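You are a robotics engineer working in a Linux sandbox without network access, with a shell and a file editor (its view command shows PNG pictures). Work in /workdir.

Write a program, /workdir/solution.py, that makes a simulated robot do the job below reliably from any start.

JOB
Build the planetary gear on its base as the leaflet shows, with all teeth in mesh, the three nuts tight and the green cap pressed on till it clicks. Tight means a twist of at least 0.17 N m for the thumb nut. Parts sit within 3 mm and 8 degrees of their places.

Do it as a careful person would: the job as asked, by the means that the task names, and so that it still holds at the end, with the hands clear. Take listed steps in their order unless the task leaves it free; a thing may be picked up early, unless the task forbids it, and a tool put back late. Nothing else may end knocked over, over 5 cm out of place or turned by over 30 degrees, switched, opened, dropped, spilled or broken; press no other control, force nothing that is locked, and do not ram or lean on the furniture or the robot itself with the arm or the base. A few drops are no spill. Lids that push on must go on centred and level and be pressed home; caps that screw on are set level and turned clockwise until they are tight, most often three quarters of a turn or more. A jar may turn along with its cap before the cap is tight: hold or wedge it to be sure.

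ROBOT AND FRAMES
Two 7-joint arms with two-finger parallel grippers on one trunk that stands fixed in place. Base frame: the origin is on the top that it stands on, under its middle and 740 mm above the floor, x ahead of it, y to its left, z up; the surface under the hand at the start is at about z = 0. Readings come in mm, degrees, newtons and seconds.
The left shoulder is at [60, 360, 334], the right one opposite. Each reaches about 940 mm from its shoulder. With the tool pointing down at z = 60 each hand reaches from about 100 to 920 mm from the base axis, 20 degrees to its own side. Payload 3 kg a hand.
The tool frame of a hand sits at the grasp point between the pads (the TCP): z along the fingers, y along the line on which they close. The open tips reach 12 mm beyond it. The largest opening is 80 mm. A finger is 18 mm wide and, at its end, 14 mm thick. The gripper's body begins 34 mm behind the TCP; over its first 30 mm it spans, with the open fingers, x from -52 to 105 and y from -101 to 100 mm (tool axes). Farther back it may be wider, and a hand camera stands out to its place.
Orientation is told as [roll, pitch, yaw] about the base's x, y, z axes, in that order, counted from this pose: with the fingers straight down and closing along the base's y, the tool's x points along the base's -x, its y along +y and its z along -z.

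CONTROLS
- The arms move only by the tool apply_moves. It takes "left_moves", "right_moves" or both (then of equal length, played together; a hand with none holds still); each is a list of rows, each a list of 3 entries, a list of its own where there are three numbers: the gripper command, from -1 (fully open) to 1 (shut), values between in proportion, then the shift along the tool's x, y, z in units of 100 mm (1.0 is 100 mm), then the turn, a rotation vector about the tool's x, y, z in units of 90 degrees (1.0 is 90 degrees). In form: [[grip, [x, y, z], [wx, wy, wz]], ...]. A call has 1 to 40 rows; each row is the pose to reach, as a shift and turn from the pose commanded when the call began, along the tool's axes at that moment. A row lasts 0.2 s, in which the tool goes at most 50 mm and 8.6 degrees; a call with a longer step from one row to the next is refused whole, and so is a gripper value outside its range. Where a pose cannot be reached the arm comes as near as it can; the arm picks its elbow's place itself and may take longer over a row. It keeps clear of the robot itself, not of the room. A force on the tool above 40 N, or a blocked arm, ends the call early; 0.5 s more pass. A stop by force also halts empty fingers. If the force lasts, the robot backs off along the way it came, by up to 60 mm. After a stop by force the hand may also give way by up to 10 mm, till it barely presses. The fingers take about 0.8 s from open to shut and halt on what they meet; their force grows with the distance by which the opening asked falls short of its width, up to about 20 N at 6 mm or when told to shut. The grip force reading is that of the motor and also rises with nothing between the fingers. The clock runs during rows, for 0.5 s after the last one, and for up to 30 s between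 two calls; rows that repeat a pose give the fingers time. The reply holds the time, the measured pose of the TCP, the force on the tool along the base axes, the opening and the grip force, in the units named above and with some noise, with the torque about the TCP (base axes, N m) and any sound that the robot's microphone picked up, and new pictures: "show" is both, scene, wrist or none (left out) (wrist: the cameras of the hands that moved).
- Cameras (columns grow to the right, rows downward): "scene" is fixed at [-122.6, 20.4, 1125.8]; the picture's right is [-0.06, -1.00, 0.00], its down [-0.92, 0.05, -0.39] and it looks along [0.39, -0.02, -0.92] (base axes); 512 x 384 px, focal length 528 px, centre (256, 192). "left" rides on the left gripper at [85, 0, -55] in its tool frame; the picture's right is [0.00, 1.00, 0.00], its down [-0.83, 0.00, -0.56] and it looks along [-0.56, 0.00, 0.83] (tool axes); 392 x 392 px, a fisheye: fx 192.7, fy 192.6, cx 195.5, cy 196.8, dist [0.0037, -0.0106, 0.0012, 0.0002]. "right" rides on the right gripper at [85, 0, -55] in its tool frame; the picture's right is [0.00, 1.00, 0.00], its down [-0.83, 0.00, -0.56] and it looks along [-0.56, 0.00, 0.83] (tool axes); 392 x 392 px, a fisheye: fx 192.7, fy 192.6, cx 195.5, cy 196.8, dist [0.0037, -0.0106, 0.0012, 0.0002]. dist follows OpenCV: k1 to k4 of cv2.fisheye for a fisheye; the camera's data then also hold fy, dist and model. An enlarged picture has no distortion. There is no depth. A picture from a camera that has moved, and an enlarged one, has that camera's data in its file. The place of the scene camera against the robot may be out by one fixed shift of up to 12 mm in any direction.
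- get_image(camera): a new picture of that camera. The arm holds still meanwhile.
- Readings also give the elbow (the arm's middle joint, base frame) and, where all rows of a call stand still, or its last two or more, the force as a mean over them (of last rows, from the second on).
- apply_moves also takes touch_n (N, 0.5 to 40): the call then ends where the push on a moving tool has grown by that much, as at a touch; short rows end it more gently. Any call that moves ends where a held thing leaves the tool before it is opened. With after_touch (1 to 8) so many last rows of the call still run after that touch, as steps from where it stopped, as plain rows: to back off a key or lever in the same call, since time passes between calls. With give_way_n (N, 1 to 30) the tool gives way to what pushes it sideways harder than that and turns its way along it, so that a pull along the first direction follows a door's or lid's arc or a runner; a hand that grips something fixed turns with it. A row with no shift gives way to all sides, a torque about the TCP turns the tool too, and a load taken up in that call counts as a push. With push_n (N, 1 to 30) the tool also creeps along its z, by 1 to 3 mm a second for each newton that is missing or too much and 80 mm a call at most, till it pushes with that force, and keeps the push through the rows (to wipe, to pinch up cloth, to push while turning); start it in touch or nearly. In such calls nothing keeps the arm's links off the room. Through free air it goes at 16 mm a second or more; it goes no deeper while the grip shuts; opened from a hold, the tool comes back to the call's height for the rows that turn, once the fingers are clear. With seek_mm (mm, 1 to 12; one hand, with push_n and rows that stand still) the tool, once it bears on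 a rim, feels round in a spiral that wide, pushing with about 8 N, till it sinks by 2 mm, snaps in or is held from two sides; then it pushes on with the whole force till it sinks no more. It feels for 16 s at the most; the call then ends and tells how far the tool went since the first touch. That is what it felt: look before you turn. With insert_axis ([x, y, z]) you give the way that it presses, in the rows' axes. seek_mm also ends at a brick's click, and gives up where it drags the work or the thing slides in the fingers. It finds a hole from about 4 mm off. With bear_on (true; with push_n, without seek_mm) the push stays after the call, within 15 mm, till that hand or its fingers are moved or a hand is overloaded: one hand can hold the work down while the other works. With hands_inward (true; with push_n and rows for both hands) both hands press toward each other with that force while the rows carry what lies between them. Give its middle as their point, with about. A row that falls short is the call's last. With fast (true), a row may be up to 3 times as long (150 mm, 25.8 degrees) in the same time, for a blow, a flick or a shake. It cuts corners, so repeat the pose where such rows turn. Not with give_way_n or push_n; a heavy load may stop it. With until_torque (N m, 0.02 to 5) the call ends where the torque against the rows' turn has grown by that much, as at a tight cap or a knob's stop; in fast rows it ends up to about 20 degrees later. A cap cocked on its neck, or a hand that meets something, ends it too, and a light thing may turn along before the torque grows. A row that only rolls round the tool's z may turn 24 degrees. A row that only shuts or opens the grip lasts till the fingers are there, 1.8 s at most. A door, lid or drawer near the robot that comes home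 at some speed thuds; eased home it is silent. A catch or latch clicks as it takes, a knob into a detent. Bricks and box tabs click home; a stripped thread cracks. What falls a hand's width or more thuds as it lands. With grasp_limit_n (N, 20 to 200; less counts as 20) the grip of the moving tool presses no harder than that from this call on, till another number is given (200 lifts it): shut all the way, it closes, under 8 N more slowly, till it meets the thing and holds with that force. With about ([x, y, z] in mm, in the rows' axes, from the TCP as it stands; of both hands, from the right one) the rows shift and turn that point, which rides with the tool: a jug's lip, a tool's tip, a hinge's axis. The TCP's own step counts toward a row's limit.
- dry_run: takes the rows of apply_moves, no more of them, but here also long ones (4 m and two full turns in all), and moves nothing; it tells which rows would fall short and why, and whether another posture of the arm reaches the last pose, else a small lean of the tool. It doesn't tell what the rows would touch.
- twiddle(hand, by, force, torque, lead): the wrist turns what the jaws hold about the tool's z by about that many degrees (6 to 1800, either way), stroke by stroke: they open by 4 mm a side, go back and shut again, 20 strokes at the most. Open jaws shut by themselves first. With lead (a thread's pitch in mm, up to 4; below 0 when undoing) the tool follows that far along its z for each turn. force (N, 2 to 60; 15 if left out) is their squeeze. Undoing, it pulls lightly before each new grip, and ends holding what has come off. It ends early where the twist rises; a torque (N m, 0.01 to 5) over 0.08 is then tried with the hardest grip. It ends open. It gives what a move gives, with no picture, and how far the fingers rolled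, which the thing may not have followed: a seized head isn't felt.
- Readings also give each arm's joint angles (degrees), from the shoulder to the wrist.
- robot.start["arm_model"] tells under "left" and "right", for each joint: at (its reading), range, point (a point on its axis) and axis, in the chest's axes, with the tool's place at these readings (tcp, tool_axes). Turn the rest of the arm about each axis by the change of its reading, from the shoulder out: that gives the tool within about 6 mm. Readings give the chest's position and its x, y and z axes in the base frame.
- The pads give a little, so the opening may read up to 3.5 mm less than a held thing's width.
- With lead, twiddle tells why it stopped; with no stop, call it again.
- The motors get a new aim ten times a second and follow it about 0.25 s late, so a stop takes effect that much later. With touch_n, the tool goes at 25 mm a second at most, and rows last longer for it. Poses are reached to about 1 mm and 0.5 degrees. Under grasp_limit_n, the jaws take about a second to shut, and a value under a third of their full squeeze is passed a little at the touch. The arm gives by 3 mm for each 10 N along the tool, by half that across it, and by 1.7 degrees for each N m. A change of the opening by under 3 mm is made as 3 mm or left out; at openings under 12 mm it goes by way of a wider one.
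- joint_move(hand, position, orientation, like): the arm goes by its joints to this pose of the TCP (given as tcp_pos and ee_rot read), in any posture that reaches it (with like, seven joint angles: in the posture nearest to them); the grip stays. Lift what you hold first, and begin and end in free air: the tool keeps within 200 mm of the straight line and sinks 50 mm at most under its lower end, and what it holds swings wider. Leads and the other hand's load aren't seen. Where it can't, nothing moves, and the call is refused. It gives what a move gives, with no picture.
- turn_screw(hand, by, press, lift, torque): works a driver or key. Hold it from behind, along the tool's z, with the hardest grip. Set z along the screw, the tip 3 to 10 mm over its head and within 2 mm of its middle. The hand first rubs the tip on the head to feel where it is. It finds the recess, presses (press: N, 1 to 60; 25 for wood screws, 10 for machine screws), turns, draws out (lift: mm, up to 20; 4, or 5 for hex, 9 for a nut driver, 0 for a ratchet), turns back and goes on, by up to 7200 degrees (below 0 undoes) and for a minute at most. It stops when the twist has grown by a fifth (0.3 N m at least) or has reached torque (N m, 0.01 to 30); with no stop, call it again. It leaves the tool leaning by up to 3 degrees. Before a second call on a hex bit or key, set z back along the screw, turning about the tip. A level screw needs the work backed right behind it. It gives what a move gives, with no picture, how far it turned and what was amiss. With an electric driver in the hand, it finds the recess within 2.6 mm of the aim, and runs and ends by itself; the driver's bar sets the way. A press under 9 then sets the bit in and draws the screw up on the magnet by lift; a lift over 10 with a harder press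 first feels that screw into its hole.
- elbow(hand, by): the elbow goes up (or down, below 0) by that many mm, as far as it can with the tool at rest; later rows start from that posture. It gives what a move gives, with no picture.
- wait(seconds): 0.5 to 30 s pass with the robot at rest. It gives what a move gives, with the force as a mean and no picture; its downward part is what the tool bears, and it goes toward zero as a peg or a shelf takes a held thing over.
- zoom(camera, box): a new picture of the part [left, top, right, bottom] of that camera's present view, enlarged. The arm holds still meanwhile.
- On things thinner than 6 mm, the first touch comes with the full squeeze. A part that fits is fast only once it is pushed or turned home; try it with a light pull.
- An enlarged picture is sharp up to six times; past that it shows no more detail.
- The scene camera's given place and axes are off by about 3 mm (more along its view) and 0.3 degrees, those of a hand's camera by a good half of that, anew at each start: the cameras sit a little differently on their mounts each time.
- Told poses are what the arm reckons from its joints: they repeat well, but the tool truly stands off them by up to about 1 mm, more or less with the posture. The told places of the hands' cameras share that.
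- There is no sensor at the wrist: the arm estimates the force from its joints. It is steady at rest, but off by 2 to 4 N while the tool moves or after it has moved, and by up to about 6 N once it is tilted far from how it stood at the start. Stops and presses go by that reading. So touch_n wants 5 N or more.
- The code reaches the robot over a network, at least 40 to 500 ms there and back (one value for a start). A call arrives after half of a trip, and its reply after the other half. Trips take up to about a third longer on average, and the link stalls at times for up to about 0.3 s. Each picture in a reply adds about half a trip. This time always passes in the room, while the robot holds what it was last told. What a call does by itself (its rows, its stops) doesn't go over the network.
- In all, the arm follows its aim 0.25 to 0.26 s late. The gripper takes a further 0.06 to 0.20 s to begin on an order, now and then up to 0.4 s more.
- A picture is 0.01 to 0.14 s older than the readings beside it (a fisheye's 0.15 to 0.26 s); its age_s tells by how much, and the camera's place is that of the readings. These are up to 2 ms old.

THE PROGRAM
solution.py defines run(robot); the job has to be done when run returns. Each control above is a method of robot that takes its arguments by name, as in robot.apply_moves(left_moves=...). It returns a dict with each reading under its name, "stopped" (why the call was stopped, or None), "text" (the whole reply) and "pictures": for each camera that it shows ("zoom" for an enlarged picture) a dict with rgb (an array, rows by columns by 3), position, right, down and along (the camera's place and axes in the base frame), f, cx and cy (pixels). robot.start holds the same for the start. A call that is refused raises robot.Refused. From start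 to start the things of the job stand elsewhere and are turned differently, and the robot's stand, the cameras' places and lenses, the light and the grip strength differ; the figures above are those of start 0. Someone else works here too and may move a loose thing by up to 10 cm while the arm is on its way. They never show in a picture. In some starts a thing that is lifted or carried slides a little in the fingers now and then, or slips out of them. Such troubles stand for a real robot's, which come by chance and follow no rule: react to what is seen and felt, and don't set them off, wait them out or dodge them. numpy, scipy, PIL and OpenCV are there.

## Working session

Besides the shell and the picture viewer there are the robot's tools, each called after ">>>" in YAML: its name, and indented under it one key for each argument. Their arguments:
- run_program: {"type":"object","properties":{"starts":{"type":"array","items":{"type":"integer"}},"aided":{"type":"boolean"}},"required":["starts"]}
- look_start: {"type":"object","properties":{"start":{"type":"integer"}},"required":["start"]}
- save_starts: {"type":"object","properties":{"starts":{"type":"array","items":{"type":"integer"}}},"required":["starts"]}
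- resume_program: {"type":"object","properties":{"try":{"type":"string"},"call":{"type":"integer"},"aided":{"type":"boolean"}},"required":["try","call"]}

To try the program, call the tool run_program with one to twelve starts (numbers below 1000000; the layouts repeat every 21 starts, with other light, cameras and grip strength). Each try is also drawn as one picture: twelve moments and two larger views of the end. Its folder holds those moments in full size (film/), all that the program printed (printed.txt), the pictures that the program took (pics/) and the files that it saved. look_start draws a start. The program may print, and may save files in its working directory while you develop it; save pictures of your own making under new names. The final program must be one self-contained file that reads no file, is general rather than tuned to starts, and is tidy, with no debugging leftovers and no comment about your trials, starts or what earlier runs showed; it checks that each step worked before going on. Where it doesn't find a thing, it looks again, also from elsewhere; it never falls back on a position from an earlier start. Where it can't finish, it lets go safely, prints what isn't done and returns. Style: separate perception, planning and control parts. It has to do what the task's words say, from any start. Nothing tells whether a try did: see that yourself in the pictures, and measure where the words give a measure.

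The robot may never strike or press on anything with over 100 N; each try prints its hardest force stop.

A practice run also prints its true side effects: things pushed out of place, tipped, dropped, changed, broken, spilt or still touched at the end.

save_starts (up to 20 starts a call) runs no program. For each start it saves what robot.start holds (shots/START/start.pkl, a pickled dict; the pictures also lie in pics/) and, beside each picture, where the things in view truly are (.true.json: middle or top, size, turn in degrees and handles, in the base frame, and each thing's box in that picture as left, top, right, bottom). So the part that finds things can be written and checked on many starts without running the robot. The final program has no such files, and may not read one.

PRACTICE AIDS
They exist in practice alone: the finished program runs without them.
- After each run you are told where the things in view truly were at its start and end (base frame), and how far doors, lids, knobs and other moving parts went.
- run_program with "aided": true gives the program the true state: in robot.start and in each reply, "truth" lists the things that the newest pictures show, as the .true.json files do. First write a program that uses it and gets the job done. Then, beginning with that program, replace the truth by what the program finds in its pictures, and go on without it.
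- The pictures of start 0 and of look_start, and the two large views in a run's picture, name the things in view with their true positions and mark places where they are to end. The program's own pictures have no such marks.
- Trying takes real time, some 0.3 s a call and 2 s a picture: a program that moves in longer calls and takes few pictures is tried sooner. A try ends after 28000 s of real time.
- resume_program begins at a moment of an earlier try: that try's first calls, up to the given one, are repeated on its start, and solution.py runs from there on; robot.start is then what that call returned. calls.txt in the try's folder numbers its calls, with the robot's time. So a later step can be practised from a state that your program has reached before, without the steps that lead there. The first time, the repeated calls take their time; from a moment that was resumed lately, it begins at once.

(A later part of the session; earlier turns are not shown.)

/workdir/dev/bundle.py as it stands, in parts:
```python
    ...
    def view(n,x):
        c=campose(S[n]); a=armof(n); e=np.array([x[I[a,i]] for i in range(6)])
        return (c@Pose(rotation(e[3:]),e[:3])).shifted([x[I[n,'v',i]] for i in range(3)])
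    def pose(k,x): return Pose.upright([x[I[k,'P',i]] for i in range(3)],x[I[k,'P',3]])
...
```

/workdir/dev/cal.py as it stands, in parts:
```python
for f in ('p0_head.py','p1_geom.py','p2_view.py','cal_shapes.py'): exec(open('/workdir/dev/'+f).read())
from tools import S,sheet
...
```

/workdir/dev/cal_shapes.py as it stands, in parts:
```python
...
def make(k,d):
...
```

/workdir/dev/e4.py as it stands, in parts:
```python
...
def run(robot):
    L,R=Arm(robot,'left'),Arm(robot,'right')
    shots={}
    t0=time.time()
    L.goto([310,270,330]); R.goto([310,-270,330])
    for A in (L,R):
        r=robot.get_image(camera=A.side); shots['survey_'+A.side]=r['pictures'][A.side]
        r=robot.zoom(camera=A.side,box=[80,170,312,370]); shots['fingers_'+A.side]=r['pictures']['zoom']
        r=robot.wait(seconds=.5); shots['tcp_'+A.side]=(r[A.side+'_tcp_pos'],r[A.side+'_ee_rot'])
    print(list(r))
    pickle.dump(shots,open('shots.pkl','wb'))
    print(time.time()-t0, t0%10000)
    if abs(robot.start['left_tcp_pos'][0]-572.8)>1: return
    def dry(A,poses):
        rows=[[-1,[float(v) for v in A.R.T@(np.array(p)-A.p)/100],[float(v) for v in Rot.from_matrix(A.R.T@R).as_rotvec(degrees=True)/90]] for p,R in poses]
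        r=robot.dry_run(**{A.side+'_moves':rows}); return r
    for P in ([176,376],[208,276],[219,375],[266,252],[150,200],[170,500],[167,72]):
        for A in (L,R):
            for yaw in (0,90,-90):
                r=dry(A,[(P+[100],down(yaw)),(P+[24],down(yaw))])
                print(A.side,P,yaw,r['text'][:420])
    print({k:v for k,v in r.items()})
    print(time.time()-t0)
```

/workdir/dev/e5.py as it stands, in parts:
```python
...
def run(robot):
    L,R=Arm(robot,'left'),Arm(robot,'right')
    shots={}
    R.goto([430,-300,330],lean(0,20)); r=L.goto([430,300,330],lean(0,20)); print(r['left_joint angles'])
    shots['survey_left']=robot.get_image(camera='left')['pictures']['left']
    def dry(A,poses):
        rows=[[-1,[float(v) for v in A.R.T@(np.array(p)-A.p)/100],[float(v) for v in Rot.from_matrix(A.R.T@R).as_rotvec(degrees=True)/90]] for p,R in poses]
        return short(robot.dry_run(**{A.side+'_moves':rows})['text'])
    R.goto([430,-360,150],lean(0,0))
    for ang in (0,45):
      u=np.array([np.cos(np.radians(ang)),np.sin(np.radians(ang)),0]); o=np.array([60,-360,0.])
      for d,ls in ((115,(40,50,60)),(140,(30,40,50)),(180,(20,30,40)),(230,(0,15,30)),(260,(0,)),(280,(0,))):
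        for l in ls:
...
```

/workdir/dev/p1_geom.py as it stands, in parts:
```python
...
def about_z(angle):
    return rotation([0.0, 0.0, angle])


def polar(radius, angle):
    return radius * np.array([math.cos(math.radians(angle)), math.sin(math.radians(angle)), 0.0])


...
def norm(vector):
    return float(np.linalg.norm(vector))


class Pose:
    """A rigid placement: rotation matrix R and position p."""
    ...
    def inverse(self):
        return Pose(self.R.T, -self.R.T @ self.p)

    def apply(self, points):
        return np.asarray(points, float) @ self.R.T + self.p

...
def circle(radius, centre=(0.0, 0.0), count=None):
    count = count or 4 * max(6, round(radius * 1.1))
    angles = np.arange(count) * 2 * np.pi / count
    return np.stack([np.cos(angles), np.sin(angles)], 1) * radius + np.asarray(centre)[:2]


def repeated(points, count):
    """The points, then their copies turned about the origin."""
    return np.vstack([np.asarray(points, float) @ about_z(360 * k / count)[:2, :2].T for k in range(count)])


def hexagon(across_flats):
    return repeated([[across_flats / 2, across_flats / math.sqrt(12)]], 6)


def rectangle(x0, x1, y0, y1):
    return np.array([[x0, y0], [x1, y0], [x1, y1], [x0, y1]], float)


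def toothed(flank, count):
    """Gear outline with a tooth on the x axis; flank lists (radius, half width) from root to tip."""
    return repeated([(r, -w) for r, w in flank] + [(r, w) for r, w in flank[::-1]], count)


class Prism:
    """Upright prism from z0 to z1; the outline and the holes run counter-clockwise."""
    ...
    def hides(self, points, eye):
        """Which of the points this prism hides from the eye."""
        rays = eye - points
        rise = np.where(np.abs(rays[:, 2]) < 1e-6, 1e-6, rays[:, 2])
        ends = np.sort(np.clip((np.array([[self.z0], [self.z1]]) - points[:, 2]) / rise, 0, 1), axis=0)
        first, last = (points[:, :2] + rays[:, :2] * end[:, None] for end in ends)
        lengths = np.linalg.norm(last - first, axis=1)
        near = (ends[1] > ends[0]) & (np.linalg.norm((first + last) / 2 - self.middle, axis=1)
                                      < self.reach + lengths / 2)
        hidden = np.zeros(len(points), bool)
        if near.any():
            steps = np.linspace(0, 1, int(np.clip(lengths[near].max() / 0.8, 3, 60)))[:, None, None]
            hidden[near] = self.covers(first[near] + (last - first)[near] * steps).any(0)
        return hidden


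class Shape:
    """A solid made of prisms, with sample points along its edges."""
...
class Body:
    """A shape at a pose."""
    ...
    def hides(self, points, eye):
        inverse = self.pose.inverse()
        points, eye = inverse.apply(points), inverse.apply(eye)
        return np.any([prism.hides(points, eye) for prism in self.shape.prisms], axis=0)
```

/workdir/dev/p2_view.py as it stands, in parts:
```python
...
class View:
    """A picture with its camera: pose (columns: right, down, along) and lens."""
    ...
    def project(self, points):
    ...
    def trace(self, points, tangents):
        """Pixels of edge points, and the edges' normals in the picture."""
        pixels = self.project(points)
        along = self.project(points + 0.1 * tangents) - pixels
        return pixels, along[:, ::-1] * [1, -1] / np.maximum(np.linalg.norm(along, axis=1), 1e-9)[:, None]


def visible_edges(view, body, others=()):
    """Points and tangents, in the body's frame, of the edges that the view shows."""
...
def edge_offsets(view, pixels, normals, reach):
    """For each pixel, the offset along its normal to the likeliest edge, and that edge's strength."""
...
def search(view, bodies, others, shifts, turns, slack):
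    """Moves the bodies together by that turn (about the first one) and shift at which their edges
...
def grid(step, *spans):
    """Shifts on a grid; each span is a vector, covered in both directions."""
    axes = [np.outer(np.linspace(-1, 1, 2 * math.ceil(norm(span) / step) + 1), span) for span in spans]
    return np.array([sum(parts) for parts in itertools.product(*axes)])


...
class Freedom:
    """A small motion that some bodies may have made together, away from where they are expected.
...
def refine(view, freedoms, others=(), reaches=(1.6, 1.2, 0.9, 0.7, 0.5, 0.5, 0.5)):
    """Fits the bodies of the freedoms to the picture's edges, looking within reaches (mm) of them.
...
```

>>> run_program:
  starts: [0]

```text
start 0: the program ran to its end; ended at 45 s after 88 calls; force stops 0; side effects: none; picture: runs/007_start0/film.png
truly, at the start (base frame, mm): bronze bush middle [520.0, 245.0, 5.0], turned -76.0 degrees; planet carrier middle [364.0, 198.0, 11.0], turned -100.0 degrees; ring gear middle [167.0, 72.0, 13.0], turned -74.0 degrees; planet gear middle [198.0, 263.0, 9.0], turned -69.0 degrees; planet gear middle [266.0, 252.0, 9.0], turned -71.0 degrees; planet gear middle [219.0, 375.0, 9.0], turned -57.0 degrees; sun gear middle [439.0, 293.0, 12.0], turned -75.0 degrees; planet carrier middle [424.0, -122.0, 11.0], turned -111.0 degrees; ring gear middle [224.0, -143.0, 13.0], turned -72.0 degrees; planet gear middle [208.0, -276.0, 9.0], turned -103.0 degrees; planet gear middle [295.0, -282.0, 9.0], turned -87.0 degrees; planet gear middle [176.0, -376.0, 9.0], turned -89.0 degrees; sun gear middle [456.0, -478.0, 12.0], turned -72.0 degrees; top bridge middle [450.0, -344.0, 8.0], turned -89.0 degrees; white handwheel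 middle [466.0, 369.0, 14.0], turned -68.0 degrees; thumb nut middle [426.0, 85.0, 7.0], turned -125.0 degrees
truly, at the end (base frame, mm): bronze bush middle [520.0, 245.0, 5.0], turned -76.0 degrees; planet carrier middle [364.0, 198.0, 11.0], turned -100.0 degrees; ring gear middle [167.0, 72.0, 13.0], turned -74.0 degrees; planet gear middle [198.0, 263.0, 9.0], turned -69.0 degrees; planet gear middle [266.0, 252.0, 9.0], turned -71.0 degrees; planet gear middle [219.0, 375.0, 9.0], turned -57.0 degrees; sun gear middle [439.0, 293.0, 12.0], turned -75.0 degrees; planet carrier middle [424.0, -122.0, 11.0], turned -111.0 degrees; ring gear middle [224.0, -143.0, 13.0], turned -72.0 degrees; planet gear middle [208.0, -276.0, 9.0], turned -103.0 degrees; planet gear middle [295.0, -282.0, 9.0], turned -87.0 degrees; planet gear middle [176.0, -376.0, 9.0], turned -89.0 degrees; sun gear middle [456.0, -478.0, 12.0], turned -72.0 degrees; top bridge middle [450.0, -344.0, 8.0], turned -89.0 degrees; white handwheel middle [466.0, 369.0, 14.0], turned -68.0 degrees; thumb nut middle [426.0, 85.0, 7.0], turned -125.0 degrees
(row 3: the robot's body; 10.0 mm and 0.0; OTHER)
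45 180 30 ok
45 180 40 ok
45 230 0 right: row 2, 3 (row 2: joint 4 at its end ; 28.0 mm and 0.0; OTHER)
45 230 15 ok
45 230 30 ok
45 260 0 ok
45 280 0 ok
vert 250 0 right: row 2, 4 (row 2: joint 4 at its end ; 12.0 mm and 0.0; OTHER)
vert 250 60 right: row 2, 4 (row 2: joint 4 at its end ; 12.0 mm and 0.0; OTHER)
vert 250 -60 right: row 2, 4 (row 2: joint 4 at its end ; 12.0 mm and 0.0; OTHER)
vert 250 120 right: row 2, 4 (row 2: joint 4 at its end ; 12.0 mm and 0.0; OTHER)
vert 250 -120 right: row 2, 4 (row 2: joint 4 at its end ; 12.0 mm and 0.0; OTHER)
vert 270 0 ok
vert 270 60 ok
vert 270 -60 ok
vert 270 120 ok
vert 270 -120 ok
vert 285 0 ok
vert 285 60 ok
vert 285 -60 ok
vert 285 120 right: row 3, 4 (row 3: the robot's body; 51.0 mm and 0.0; OTHER)
vert 285 -120 ok
vert 300 0 ok
vert 300 60 ok
vert 300 -60 ok
vert 300 120 ok
vert 300 -120 ok
goto [ 0.5 -0.6  0. ] [0.1, -0.1, -0.1]
 wait [ 0.6 -0.6 -0.2] [0.1, 0.1, -0.1]
  fix [-0.5  0.6 -0.2] [0.1, 0.1, -0.1] 14.3
  fix [-0.5  0.6 -0.2] [0.1, 0.1, -0.1] 15.1
  fix [ 0.6 -0.4  0.9] [-0.3, -0.3, 0.3] 15.9
goto [-0.4  0.1  0. ] [-0.3, -0.2, 0.3]
 wait [-0.2 -0.1 -0.4] [-0.3, -0.3, 0.3]
  fix [-0.1 -0.1 -0.3] [0.1, 0.1, 0.0] 18.9
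  fix [-0.2  0.   0.8] [0.1, 0.0, -0.1] 19.7
  fix [-0.1 -0.1 -0.1] [0.1, 0.0, 0.0] 20.5
goto [-0.5  0.3 -0.2] [0.2, 0.0, 0.0]
 wait [-0.5  0.5 -0.3] [0.1, 0.0, 0.0]
  fix [ 0.9 -0.6 -0.3] [-0.4, 0.1, -0.1] 23.2
  fix [-0.2  0.3  0.6] [0.1, 0.0, 0.0] 24.0
  fix [-0.4  0.4 -0.4] [0.1, 0.0, -0.1] 24.8
goto [-0.5  0.  -0.6] [0.1, 0.0, -0.1]
 wait [-0.3  0.2 -0.5] [0.1, 0.0, -0.1]
  fix [-0.1  0.1  0.6] [0.1, 0.0, 0.4] 27.5
  fix [ 0.9  0.3 -0.4] [0.1, 0.0, -0.1] 28.3
  fix [-0.5 -0.2  0. ] [-0.3, -0.3, 0.0] 29.2
stopped in row 7 (right hand): the force on the tool changed by as much as was asked; the commanded pose now lies on the row's line, as far along as the tool got [ 380.  -219.9   12.5] [0.1, -1.5, 1.6] 32.6 0.0
[ 379.9 -219.9   12.5] [0.3, -1.2, 1.3] 33.5
[ 380.  -219.9   13. ] [ 379.9 -219.9   12.5] [0.1, -1.1, 1.2] 34.3
[ 380.  -219.9   13.5] [ 379.8 -219.8   13.6] [0.5, -1.9, 0.3] 35.1
[ 380.  -219.9   14. ] [ 379.8 -219.8   13.5] [0.5, -1.9, 0.3] 35.9
[ 380.  -219.9   14.5] [ 380.1 -220.1   14.4] [0.4, -1.7, -0.3] 36.7
[ 380.  -219.9   15. ] [ 380.  -220.1   14.3] [0.4, -1.7, -0.3] 37.5
[ 380.  -219.9   15.5] [ 380.  -219.9   15.2] [0.6, -1.5, -0.4] 38.3
-0.5 60.3 40.7
0 40.3 41.9
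0.5 20.3 42.9
0.6 16.2 43.9
-1 80.0 45.2
```

```bash
cd /workdir/runs; cut -c1-330 007_start0/printed.txt | head -48
```

```text
[1.9, -17.9, 5.6, 135.4, 3.9, 81.9, 5.7]
0 115 40 right: row 3, 4 (row 3: the robot's body; 44.0 mm and 0.0; OTHER)
0 115 50 right: row 3, 4 (row 3: the robot's body; 15.0 mm and 0.0; OTHER)
0 115 60 ok
0 140 30 right: row 3, 4 (row 3: the robot's body; 42.0 mm and 0.0; OTHER)
0 140 40 right: row 3, 4 (row 3: the robot's body; 6.0 mm and 0.0; OTHER)
0 140 50 ok
0 180 20 right: row 4 (row 4: the robot's body; 30.0 mm and 0.0; OTHER)
0 180 30 ok
0 180 40 ok
0 230 0 right: row 2, 3 (row 2: joint 4 at its end ; 27.0 mm and 0.0; OTHER)
0 230 15 ok
0 230 30 ok
0 260 0 ok
0 280 0 ok
45 115 40 right: row 3, 4 (row 3: the robot's body; 47.0 mm and 0.0; OTHER)
45 115 50 right: row 3, 4 (row 3: the robot's body; 19.0 mm and 0.0; OTHER)
45 115 60 ok
45 140 30 right: row 3, 4 (row 3: the robot's body; 47.0 mm and 0.0; OTHER)
45 140 40 right: row 3, 4 (row 3: the robot's body; 10.0 mm and 0.0; OTHER)
45 140 50 ok
45 180 20 right: row 3, 4 (row 3: the robot's body; 10.0 mm and 0.0; OTHER)
45 180 30 ok
45 180 40 ok
45 230 0 right: row 2, 3 (row 2: joint 4 at its end ; 28.0 mm and 0.0; OTHER)
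45 230 15 ok
45 230 30 ok
45 260 0 ok
45 280 0 ok
vert 250 0 right: row 2, 4 (row 2: joint 4 at its end ; 12.0 mm and 0.0; OTHER)
vert 250 60 right: row 2, 4 (row 2: joint 4 at its end ; 12.0 mm and 0.0; OTHER)
vert 250 -60 right: row 2, 4 (row 2: joint 4 at its end ; 12.0 mm and 0.0; OTHER)
vert 250 120 right: row 2, 4 (row 2: joint 4 at its end ; 12.0 mm and 0.0; OTHER)
vert 250 -120 right: row 2, 4 (row 2: joint 4 at its end ; 12.0 mm and 0.0; OTHER)
vert 270 0 ok
vert 270 60 ok
vert 270 -60 ok
vert 270 120 ok
vert 270 -120 ok
vert 285 0 ok
vert 285 60 ok
vert 285 -60 ok
vert 285 120 right: row 3, 4 (row 3: the robot's body; 51.0 mm and 0.0; OTHER)
vert 285 -120 ok
vert 300 0 ok
vert 300 60 ok
vert 300 -60 ok
vert 300 120 ok
```

```bash
cd /workdir/dev; df -h /workdir | tail -1; cat > p1b_parts.py <<'E'


def thrice(make):
    return [make(angle) for angle in (0, 120, 240)]


# Every part stands on z = 0 of its own frame, with a tooth, arm, lug or flat on its x axis.
PIN_CIRCLE, POST_CIRCLE = 36.0, 74.0
PLATE_TOP, POST_TOP, STAGE_HEIGHT = 12.0, 87.5, 25.0
GEAR_OUTLINE = toothed([(14.45, 2.05), (17.4, 2.3), (20.35, 0.95)], 12)


def carrier_outline():
    corner = [(39 + 6 * math.sin(a), -2 - 6 * math.cos(a)) for a in np.linspace(0, np.pi / 2, 5)]
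    hub = [polar(14.1, angle)[:2] for angle in np.linspace(34.6, 85.4, 6)]
    return repeated(corner + [(x, -y) for x, y in corner[::-1]] + hub, 3)


def lug(angle, height):
    centre = polar(POST_CIRCLE, angle)
    return Prism(circle(9.5, centre), 0.2, height, [circle(3.55, centre)])


SHAPES = {
    "base": Shape([Prism(rectangle(-80.2, 97.8, -89.9, 89.9), 0.0, PLATE_TOP), Prism(circle(6.8), PLATE_TOP, 26.0)]
                  + thrice(lambda a: Prism(circle(2.9, polar(POST_CIRCLE, a), 12), PLATE_TOP, POST_TOP - 0.5))
                  + [Prism(circle(5.2, (x, y), 16), PLATE_TOP, 14.5) for x in (-68, 86) for y in (-78, 78)], 2.5),
    "bush": Shape([Prism(circle(14.0), 0.1, 8.7, [circle(7.8)])]),
    "carrier": Shape([Prism(carrier_outline(), 0.0, 5.0, [hexagon(15.5)])]
                     + thrice(lambda a: Prism(circle(4.0, polar(PIN_CIRCLE, a)), 5.0, 20.8))),
    "ring": Shape([Prism(circle(66.1, count=144), 15.1, 24.8,
                         [toothed([(52.05, 3.35), (57.1, 1.8)], 36) @ about_z(5)[:2, :2].T])]
                  + thrice(lambda a: lug(a, 24.7)), 2.5),
    "planet": Shape([Prism(GEAR_OUTLINE, 1.15, 9.9), Prism(circle(9.0), 9.9, 17.6, [circle(4.35)])]),
    "sun": Shape([Prism(GEAR_OUTLINE, 1.15, 9.9), Prism(circle(11.85), 9.9, 19.7), Prism(hexagon(14.8), 19.7, 25.1)]),
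    "bridge": Shape([Prism(circle(22.05), 10.7, 15.3, [circle(14.2)])]
                    + thrice(lambda a: Prism(rectangle(17, 68, -8.05, 8.05) @ about_z(a)[:2, :2].T, 10.6, 15.3))
                    + thrice(lambda a: lug(a, 15.3)), 2.0),
    "nut": Shape([Prism(circle(12.1), 3.5, 12.7, [circle(4.0)]), Prism(circle(7.5), 0.0, 3.5, [circle(4.0)])]),
    "wheel": Shape([Prism(circle(25.9), 16.2, 27.7, [circle(8.0)]), Prism(circle(13.7), 0.0, 16.2)]),
    "cap": Shape([Prism(circle(10.6), 8.0, 16.1), Prism(circle(7.2), 0.2, 8.0)]),
}
COUNT = {"bush": 1, "carrier": 2, "ring": 2, "planet": 6, "sun": 2, "bridge": 1, "nut": 3, "wheel": 1, "cap": 1}
PERIOD = {"carrier": 120, "ring": 120, "bridge": 120, "planet": 30, "sun": 60}    # the others look round


class Part(Body):
    def __init__(self, kind, pose):
        super().__init__(SHAPES[kind], pose)
        self.kind = kind


# The hand, in its tool frame (z along the fingers).
TIP = 12.0
DOWN = np.diag([-1.0, 1.0, -1.0])


def hand_boxes(opening):
    """Boxes (x0, x1, y0, y1, lowest z) that enclose the hand; each runs on up to the wrist."""
    half = opening / 2
    boxes = [(-20, 20, -102, 102, -34), (-52, -26, -17, 17, -38), (70, 106, -12, 12, -44),
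             (20, 72, -5, 5, -66), (-55, 55, -55, 55, -98)]
    for side in (-1, 1):
        boxes += [(-9, 9, *sorted((side * half, side * (half + 14.5))), TIP),
                  (-12, 12, *sorted((side * half, side * (half + 27))), -8)]
    return np.array(boxes, float)


def finger_body(tool, opening):
    """The fingers and the palm, as things that block the hand camera's view."""
    half = opening / 2
    prisms = [Prism(rectangle(-20, 20, -102, 102), -60, -32, seen=False)]
    for side in (-1, 1):
        prisms += [Prism(rectangle(-10, 10, *sorted((side * (half - 0.7), side * (half + 15)))), -10, TIP, seen=False),
                   Prism(rectangle(-13, 13, *sorted((side * (half + 1), side * (half + 28)))), -32, -3, seen=False)]
    return Body(Shape(prisms), tool)


class PadOutline:
    """The edges of the wide open pads that the hand camera sees, as (y, z) ends in the plane x = 9."""

    SEGMENTS = [((49.3, 8.0), (49.3, -3.5)), ((48.0, -6.3), (41.0, -12.5)),
                ((41.5, 9.7), (48.0, 9.7)), ((34.5, -14.3), (38.0, -14.3))]
    prisms = ()

    def edges(self, eye):
        points, tangents = [], []
        for (first, last), side in itertools.product(self.SEGMENTS, (-1, 1)):
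            first, last = (np.array([9.0, side * y, z]) for y, z in (first, last))
            count = round(norm(last - first) / 0.7)
            points.append(np.linspace(first, last, count))
            tangents.append(np.tile((last - first) / norm(last - first), (count, 1)))
        return np.array([np.vstack(points), np.vstack(tangents), np.vstack(points)])
E
python3 - <<'E'
s=open('p1_geom.py').read()
s=s.replace("        return np.any([prism.hides(points, eye) for prism in self.shape.prisms], axis=0)\n","""        hidden = np.zeros(len(points), bool)
        for prism in self.shape.prisms:
            hidden |= prism.hides(points, eye)
        return hidden
""")
open('p1_geom.py','w').write(s)
E
cat > env.py <<'E'
import os,pickle,glob,time,sys
for f in sorted(glob.glob('/workdir/dev/p[0-9]*.py')): exec(compile(open(f).read(),f,'exec'))
from PIL import Image
def sheet(ims,cols,name='m1'):
    h=max(i.shape[0] for i in ims); w=max(i.shape[1] for i in ims)
    rows=-(-len(ims)//cols); S=np.zeros((rows*h,cols*w,3),np.uint8)
    for k,i in enumerate(ims): S[k//cols*h:k//cols*h+i.shape[0],k%cols*w:k%cols*w+i.shape[1]]=i if i.ndim==3 else i[...,None]
    Image.fromarray(S).save(f'/workdir/pics/{name}.png')
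def campose(p):
    M=np.array([p['right'],p['down'],p['along']]).T; u,_,v=np.linalg.svd(M); return Pose(u@v,p['position'])
def overlay(v,items,k=2,gamma=.7):
    im=cv2.resize((255*(v.rgb/255.)**gamma).astype(np.uint8),None,fx=k,fy=k,interpolation=cv2.INTER_CUBIC)
    for px,col in items:
        for x,y in px: cv2.circle(im,(int(((x+.5)*k-.5)*8),int(((y+.5)*k-.5)*8)),6,col,-1,cv2.LINE_AA,3)
    return im
def draw(v,bodies,others=(),k=1,cols=((0,255,0),(255,0,255),(0,255,255))):
    return overlay(v,[(v.project(b.pose.apply(visible_edges(v,b,list(bodies)+list(others))[0])),cols[i%len(cols)]) for i,b in enumerate(bodies)],k)
np.set_printoptions(precision=2,suppress=True,linewidth=150)
E
cat > f2.py <<'E'
exec(open('/workdir/dev/env.py').read())
M=[];pics=[]
for s in range(20):
    st=pickle.load(open(f'/workdir/shots/{s}/start.pkl','rb'))
    for side in ('left','right'):
        T=Pose(Rotation.from_euler('xyz',st[side+'_ee_rot'],degrees=True).as_matrix()@DOWN,st[side+'_tcp_pos'])
        m=T.inverse()@campose(st['pictures'][side]); M.append(np.r_[m.p,m.R[:,2]*100,m.R[:,0]*100]); pics.append((s,side,st['pictures'][side]))
print(np.mean(M,0),np.std(M,0))
a=np.arctan2(-np.mean(M,0)[3],np.mean(M,0)[5]); print(np.degrees(a))
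MOUNT=Pose(np.array([[0,1,0],[-np.cos(a),0,-np.sin(a)],[-np.sin(a),0,np.cos(a)]]).T,[85,0,-55])
for s in (1,5,9,12):
    d=pickle.load(open(f'/workdir/runs/006_start{s}/shots.pkl','rb'))
    pics+=[(s,k,d[k]) for k in ('survey_left','fingers_left','survey_right','fingers_right')]
out=[];res=[];ims=[]
for s,side,p in pics:
    v=View(p,MOUNT); b=Body(PadOutline(),Pose(np.eye(3),[0,0,0]))
    sc=search(v,[b],[],grid(.7,[4,0,0],[0,4,0],[0,0,4]),[np.eye(3)],.4)
    su=refine(v,[Freedom([b],[3,3,3,.01,.01,.01],b.pose)],reaches=(1,.8,.6,.6))
    out.append(b.pose.p)
    P,t=visible_edges(v,b); u,n=v.trace(b.pose.apply(P),t); off,stg=edge_offsets(v,u,n,2); 
    res.append(off/((v.project(b.pose.apply(P+np.cross(t,[1,0,0])*.1))-u)*n).sum(1)*.1*np.sign(P[:,1]))
    if s in(0,1,5,9,12): print(s,side,round(sc,2),round(su[b],2),b.pose.p)
    if len(ims)<4 and s in (0,9): ims.append(overlay(v,[(u,(0,255,0))],3)[660:960,200:1000])
out=np.array(out); print(out[:40].mean(0),out[:40].std(0),out[:40:2].mean(0),out[1:40:2].mean(0)); print(np.median(res[:40],0)); sheet(ims,2)
E
python3 f2.py
```

```text
/dev/vda        252G  1.5G   80G   2% /
[ 85.05   0.04 -55.36 -56.26  -0.    82.67  -0.   100.     0.  ] [0.74 0.63 0.42 0.08 0.09 0.05 0.08 0.   0.1 ]
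34.23491702806044
0 left 0.88 0.98 [-0.49  2.15 -0.66]
0 right 0.85 0.92 [-1.38 -0.9   2.55]
1 left 0.88 0.97 [ 0.32 -0.45  0.87]
1 right 0.87 0.95 [-1.1   0.54 -0.05]
5 left 0.88 1.0 [-0.17  0.   -0.55]
5 right 0.8 0.97 [ 1.47  0.17 -1.58]
9 left 0.84 0.97 [ 1.29  0.75 -0.9 ]
9 right 0.83 0.99 [-0.39  0.53 -0.66]
12 left 0.85 0.95 [-0.72  0.22  0.83]
12 right 0.82 0.97 [-1.44  2.74  1.17]
1 survey_left 0.86 0.93 [ 0.32 -0.45  0.86]
1 fingers_left 0.88 0.88 [ 0.31 -0.37  0.78]
1 survey_right 0.87 0.94 [-1.14  0.58  0.01]
1 fingers_right 0.88 0.92 [-1.13  0.65 -0.11]
5 survey_left 0.86 1.0 [-0.16  0.01 -0.53]
5 fingers_left 0.88 0.95 [-0.22  0.05 -0.62]
5 survey_right 0.78 1.0 [ 1.47  0.2  -1.55]
5 fingers_right 0.81 0.95 [ 1.33  0.33 -1.56]
9 survey_left 0.83 0.99 [ 1.37  0.76 -0.85]
9 fingers_left 0.85 0.94 [ 1.36  0.84 -0.9 ]
9 survey_right 0.85 0.98 [-0.39  0.53 -0.65]
9 fingers_right 0.86 0.94 [-0.44  0.66 -0.71]
12 survey_left 0.84 0.97 [-0.72  0.22  0.8 ]
12 fingers_left 0.85 0.88 [-0.69  0.31  0.72]
12 survey_right 0.73 0.88 [-1.45  2.76  1.12]
12 fingers_right 0.76 0.84 [-1.66  2.93  1.18]
[-0.19 -0.05 -0.03] [1.21 1.05 1.55] [-0.07 -0.17 -0.27] [-0.31  0.07  0.2 ]
[-0.   -0.03 -0.04 -0.05 -0.05 -0.09 -0.08 -0.08 -0.08 -0.08 -0.08 -0.09 -0.08 -0.08 -0.09 -0.1   0.08  0.04  0.02  0.02  0.01  0.   -0.02 -0.03
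 -0.05 -0.07 -0.08 -0.09 -0.09 -0.1  -0.08 -0.1   0.48  0.47  0.42  0.35  0.31  0.25  0.18  0.13  0.07  0.01 -0.03 -0.09 -0.17  0.38  0.37  0.32
  0.27  0.21  0.14  0.08  0.04 -0.01 -0.07 -0.13 -0.18 -0.24  0.05  0.05  0.07  0.03  0.   -0.03 -0.05 -0.04  0.05  0.16  0.14  0.13  0.11  0.1
  0.1   0.1   0.08  0.1   0.02  0.04  0.05  0.08  0.07  0.11  0.15  0.2   0.2   0.19]
```

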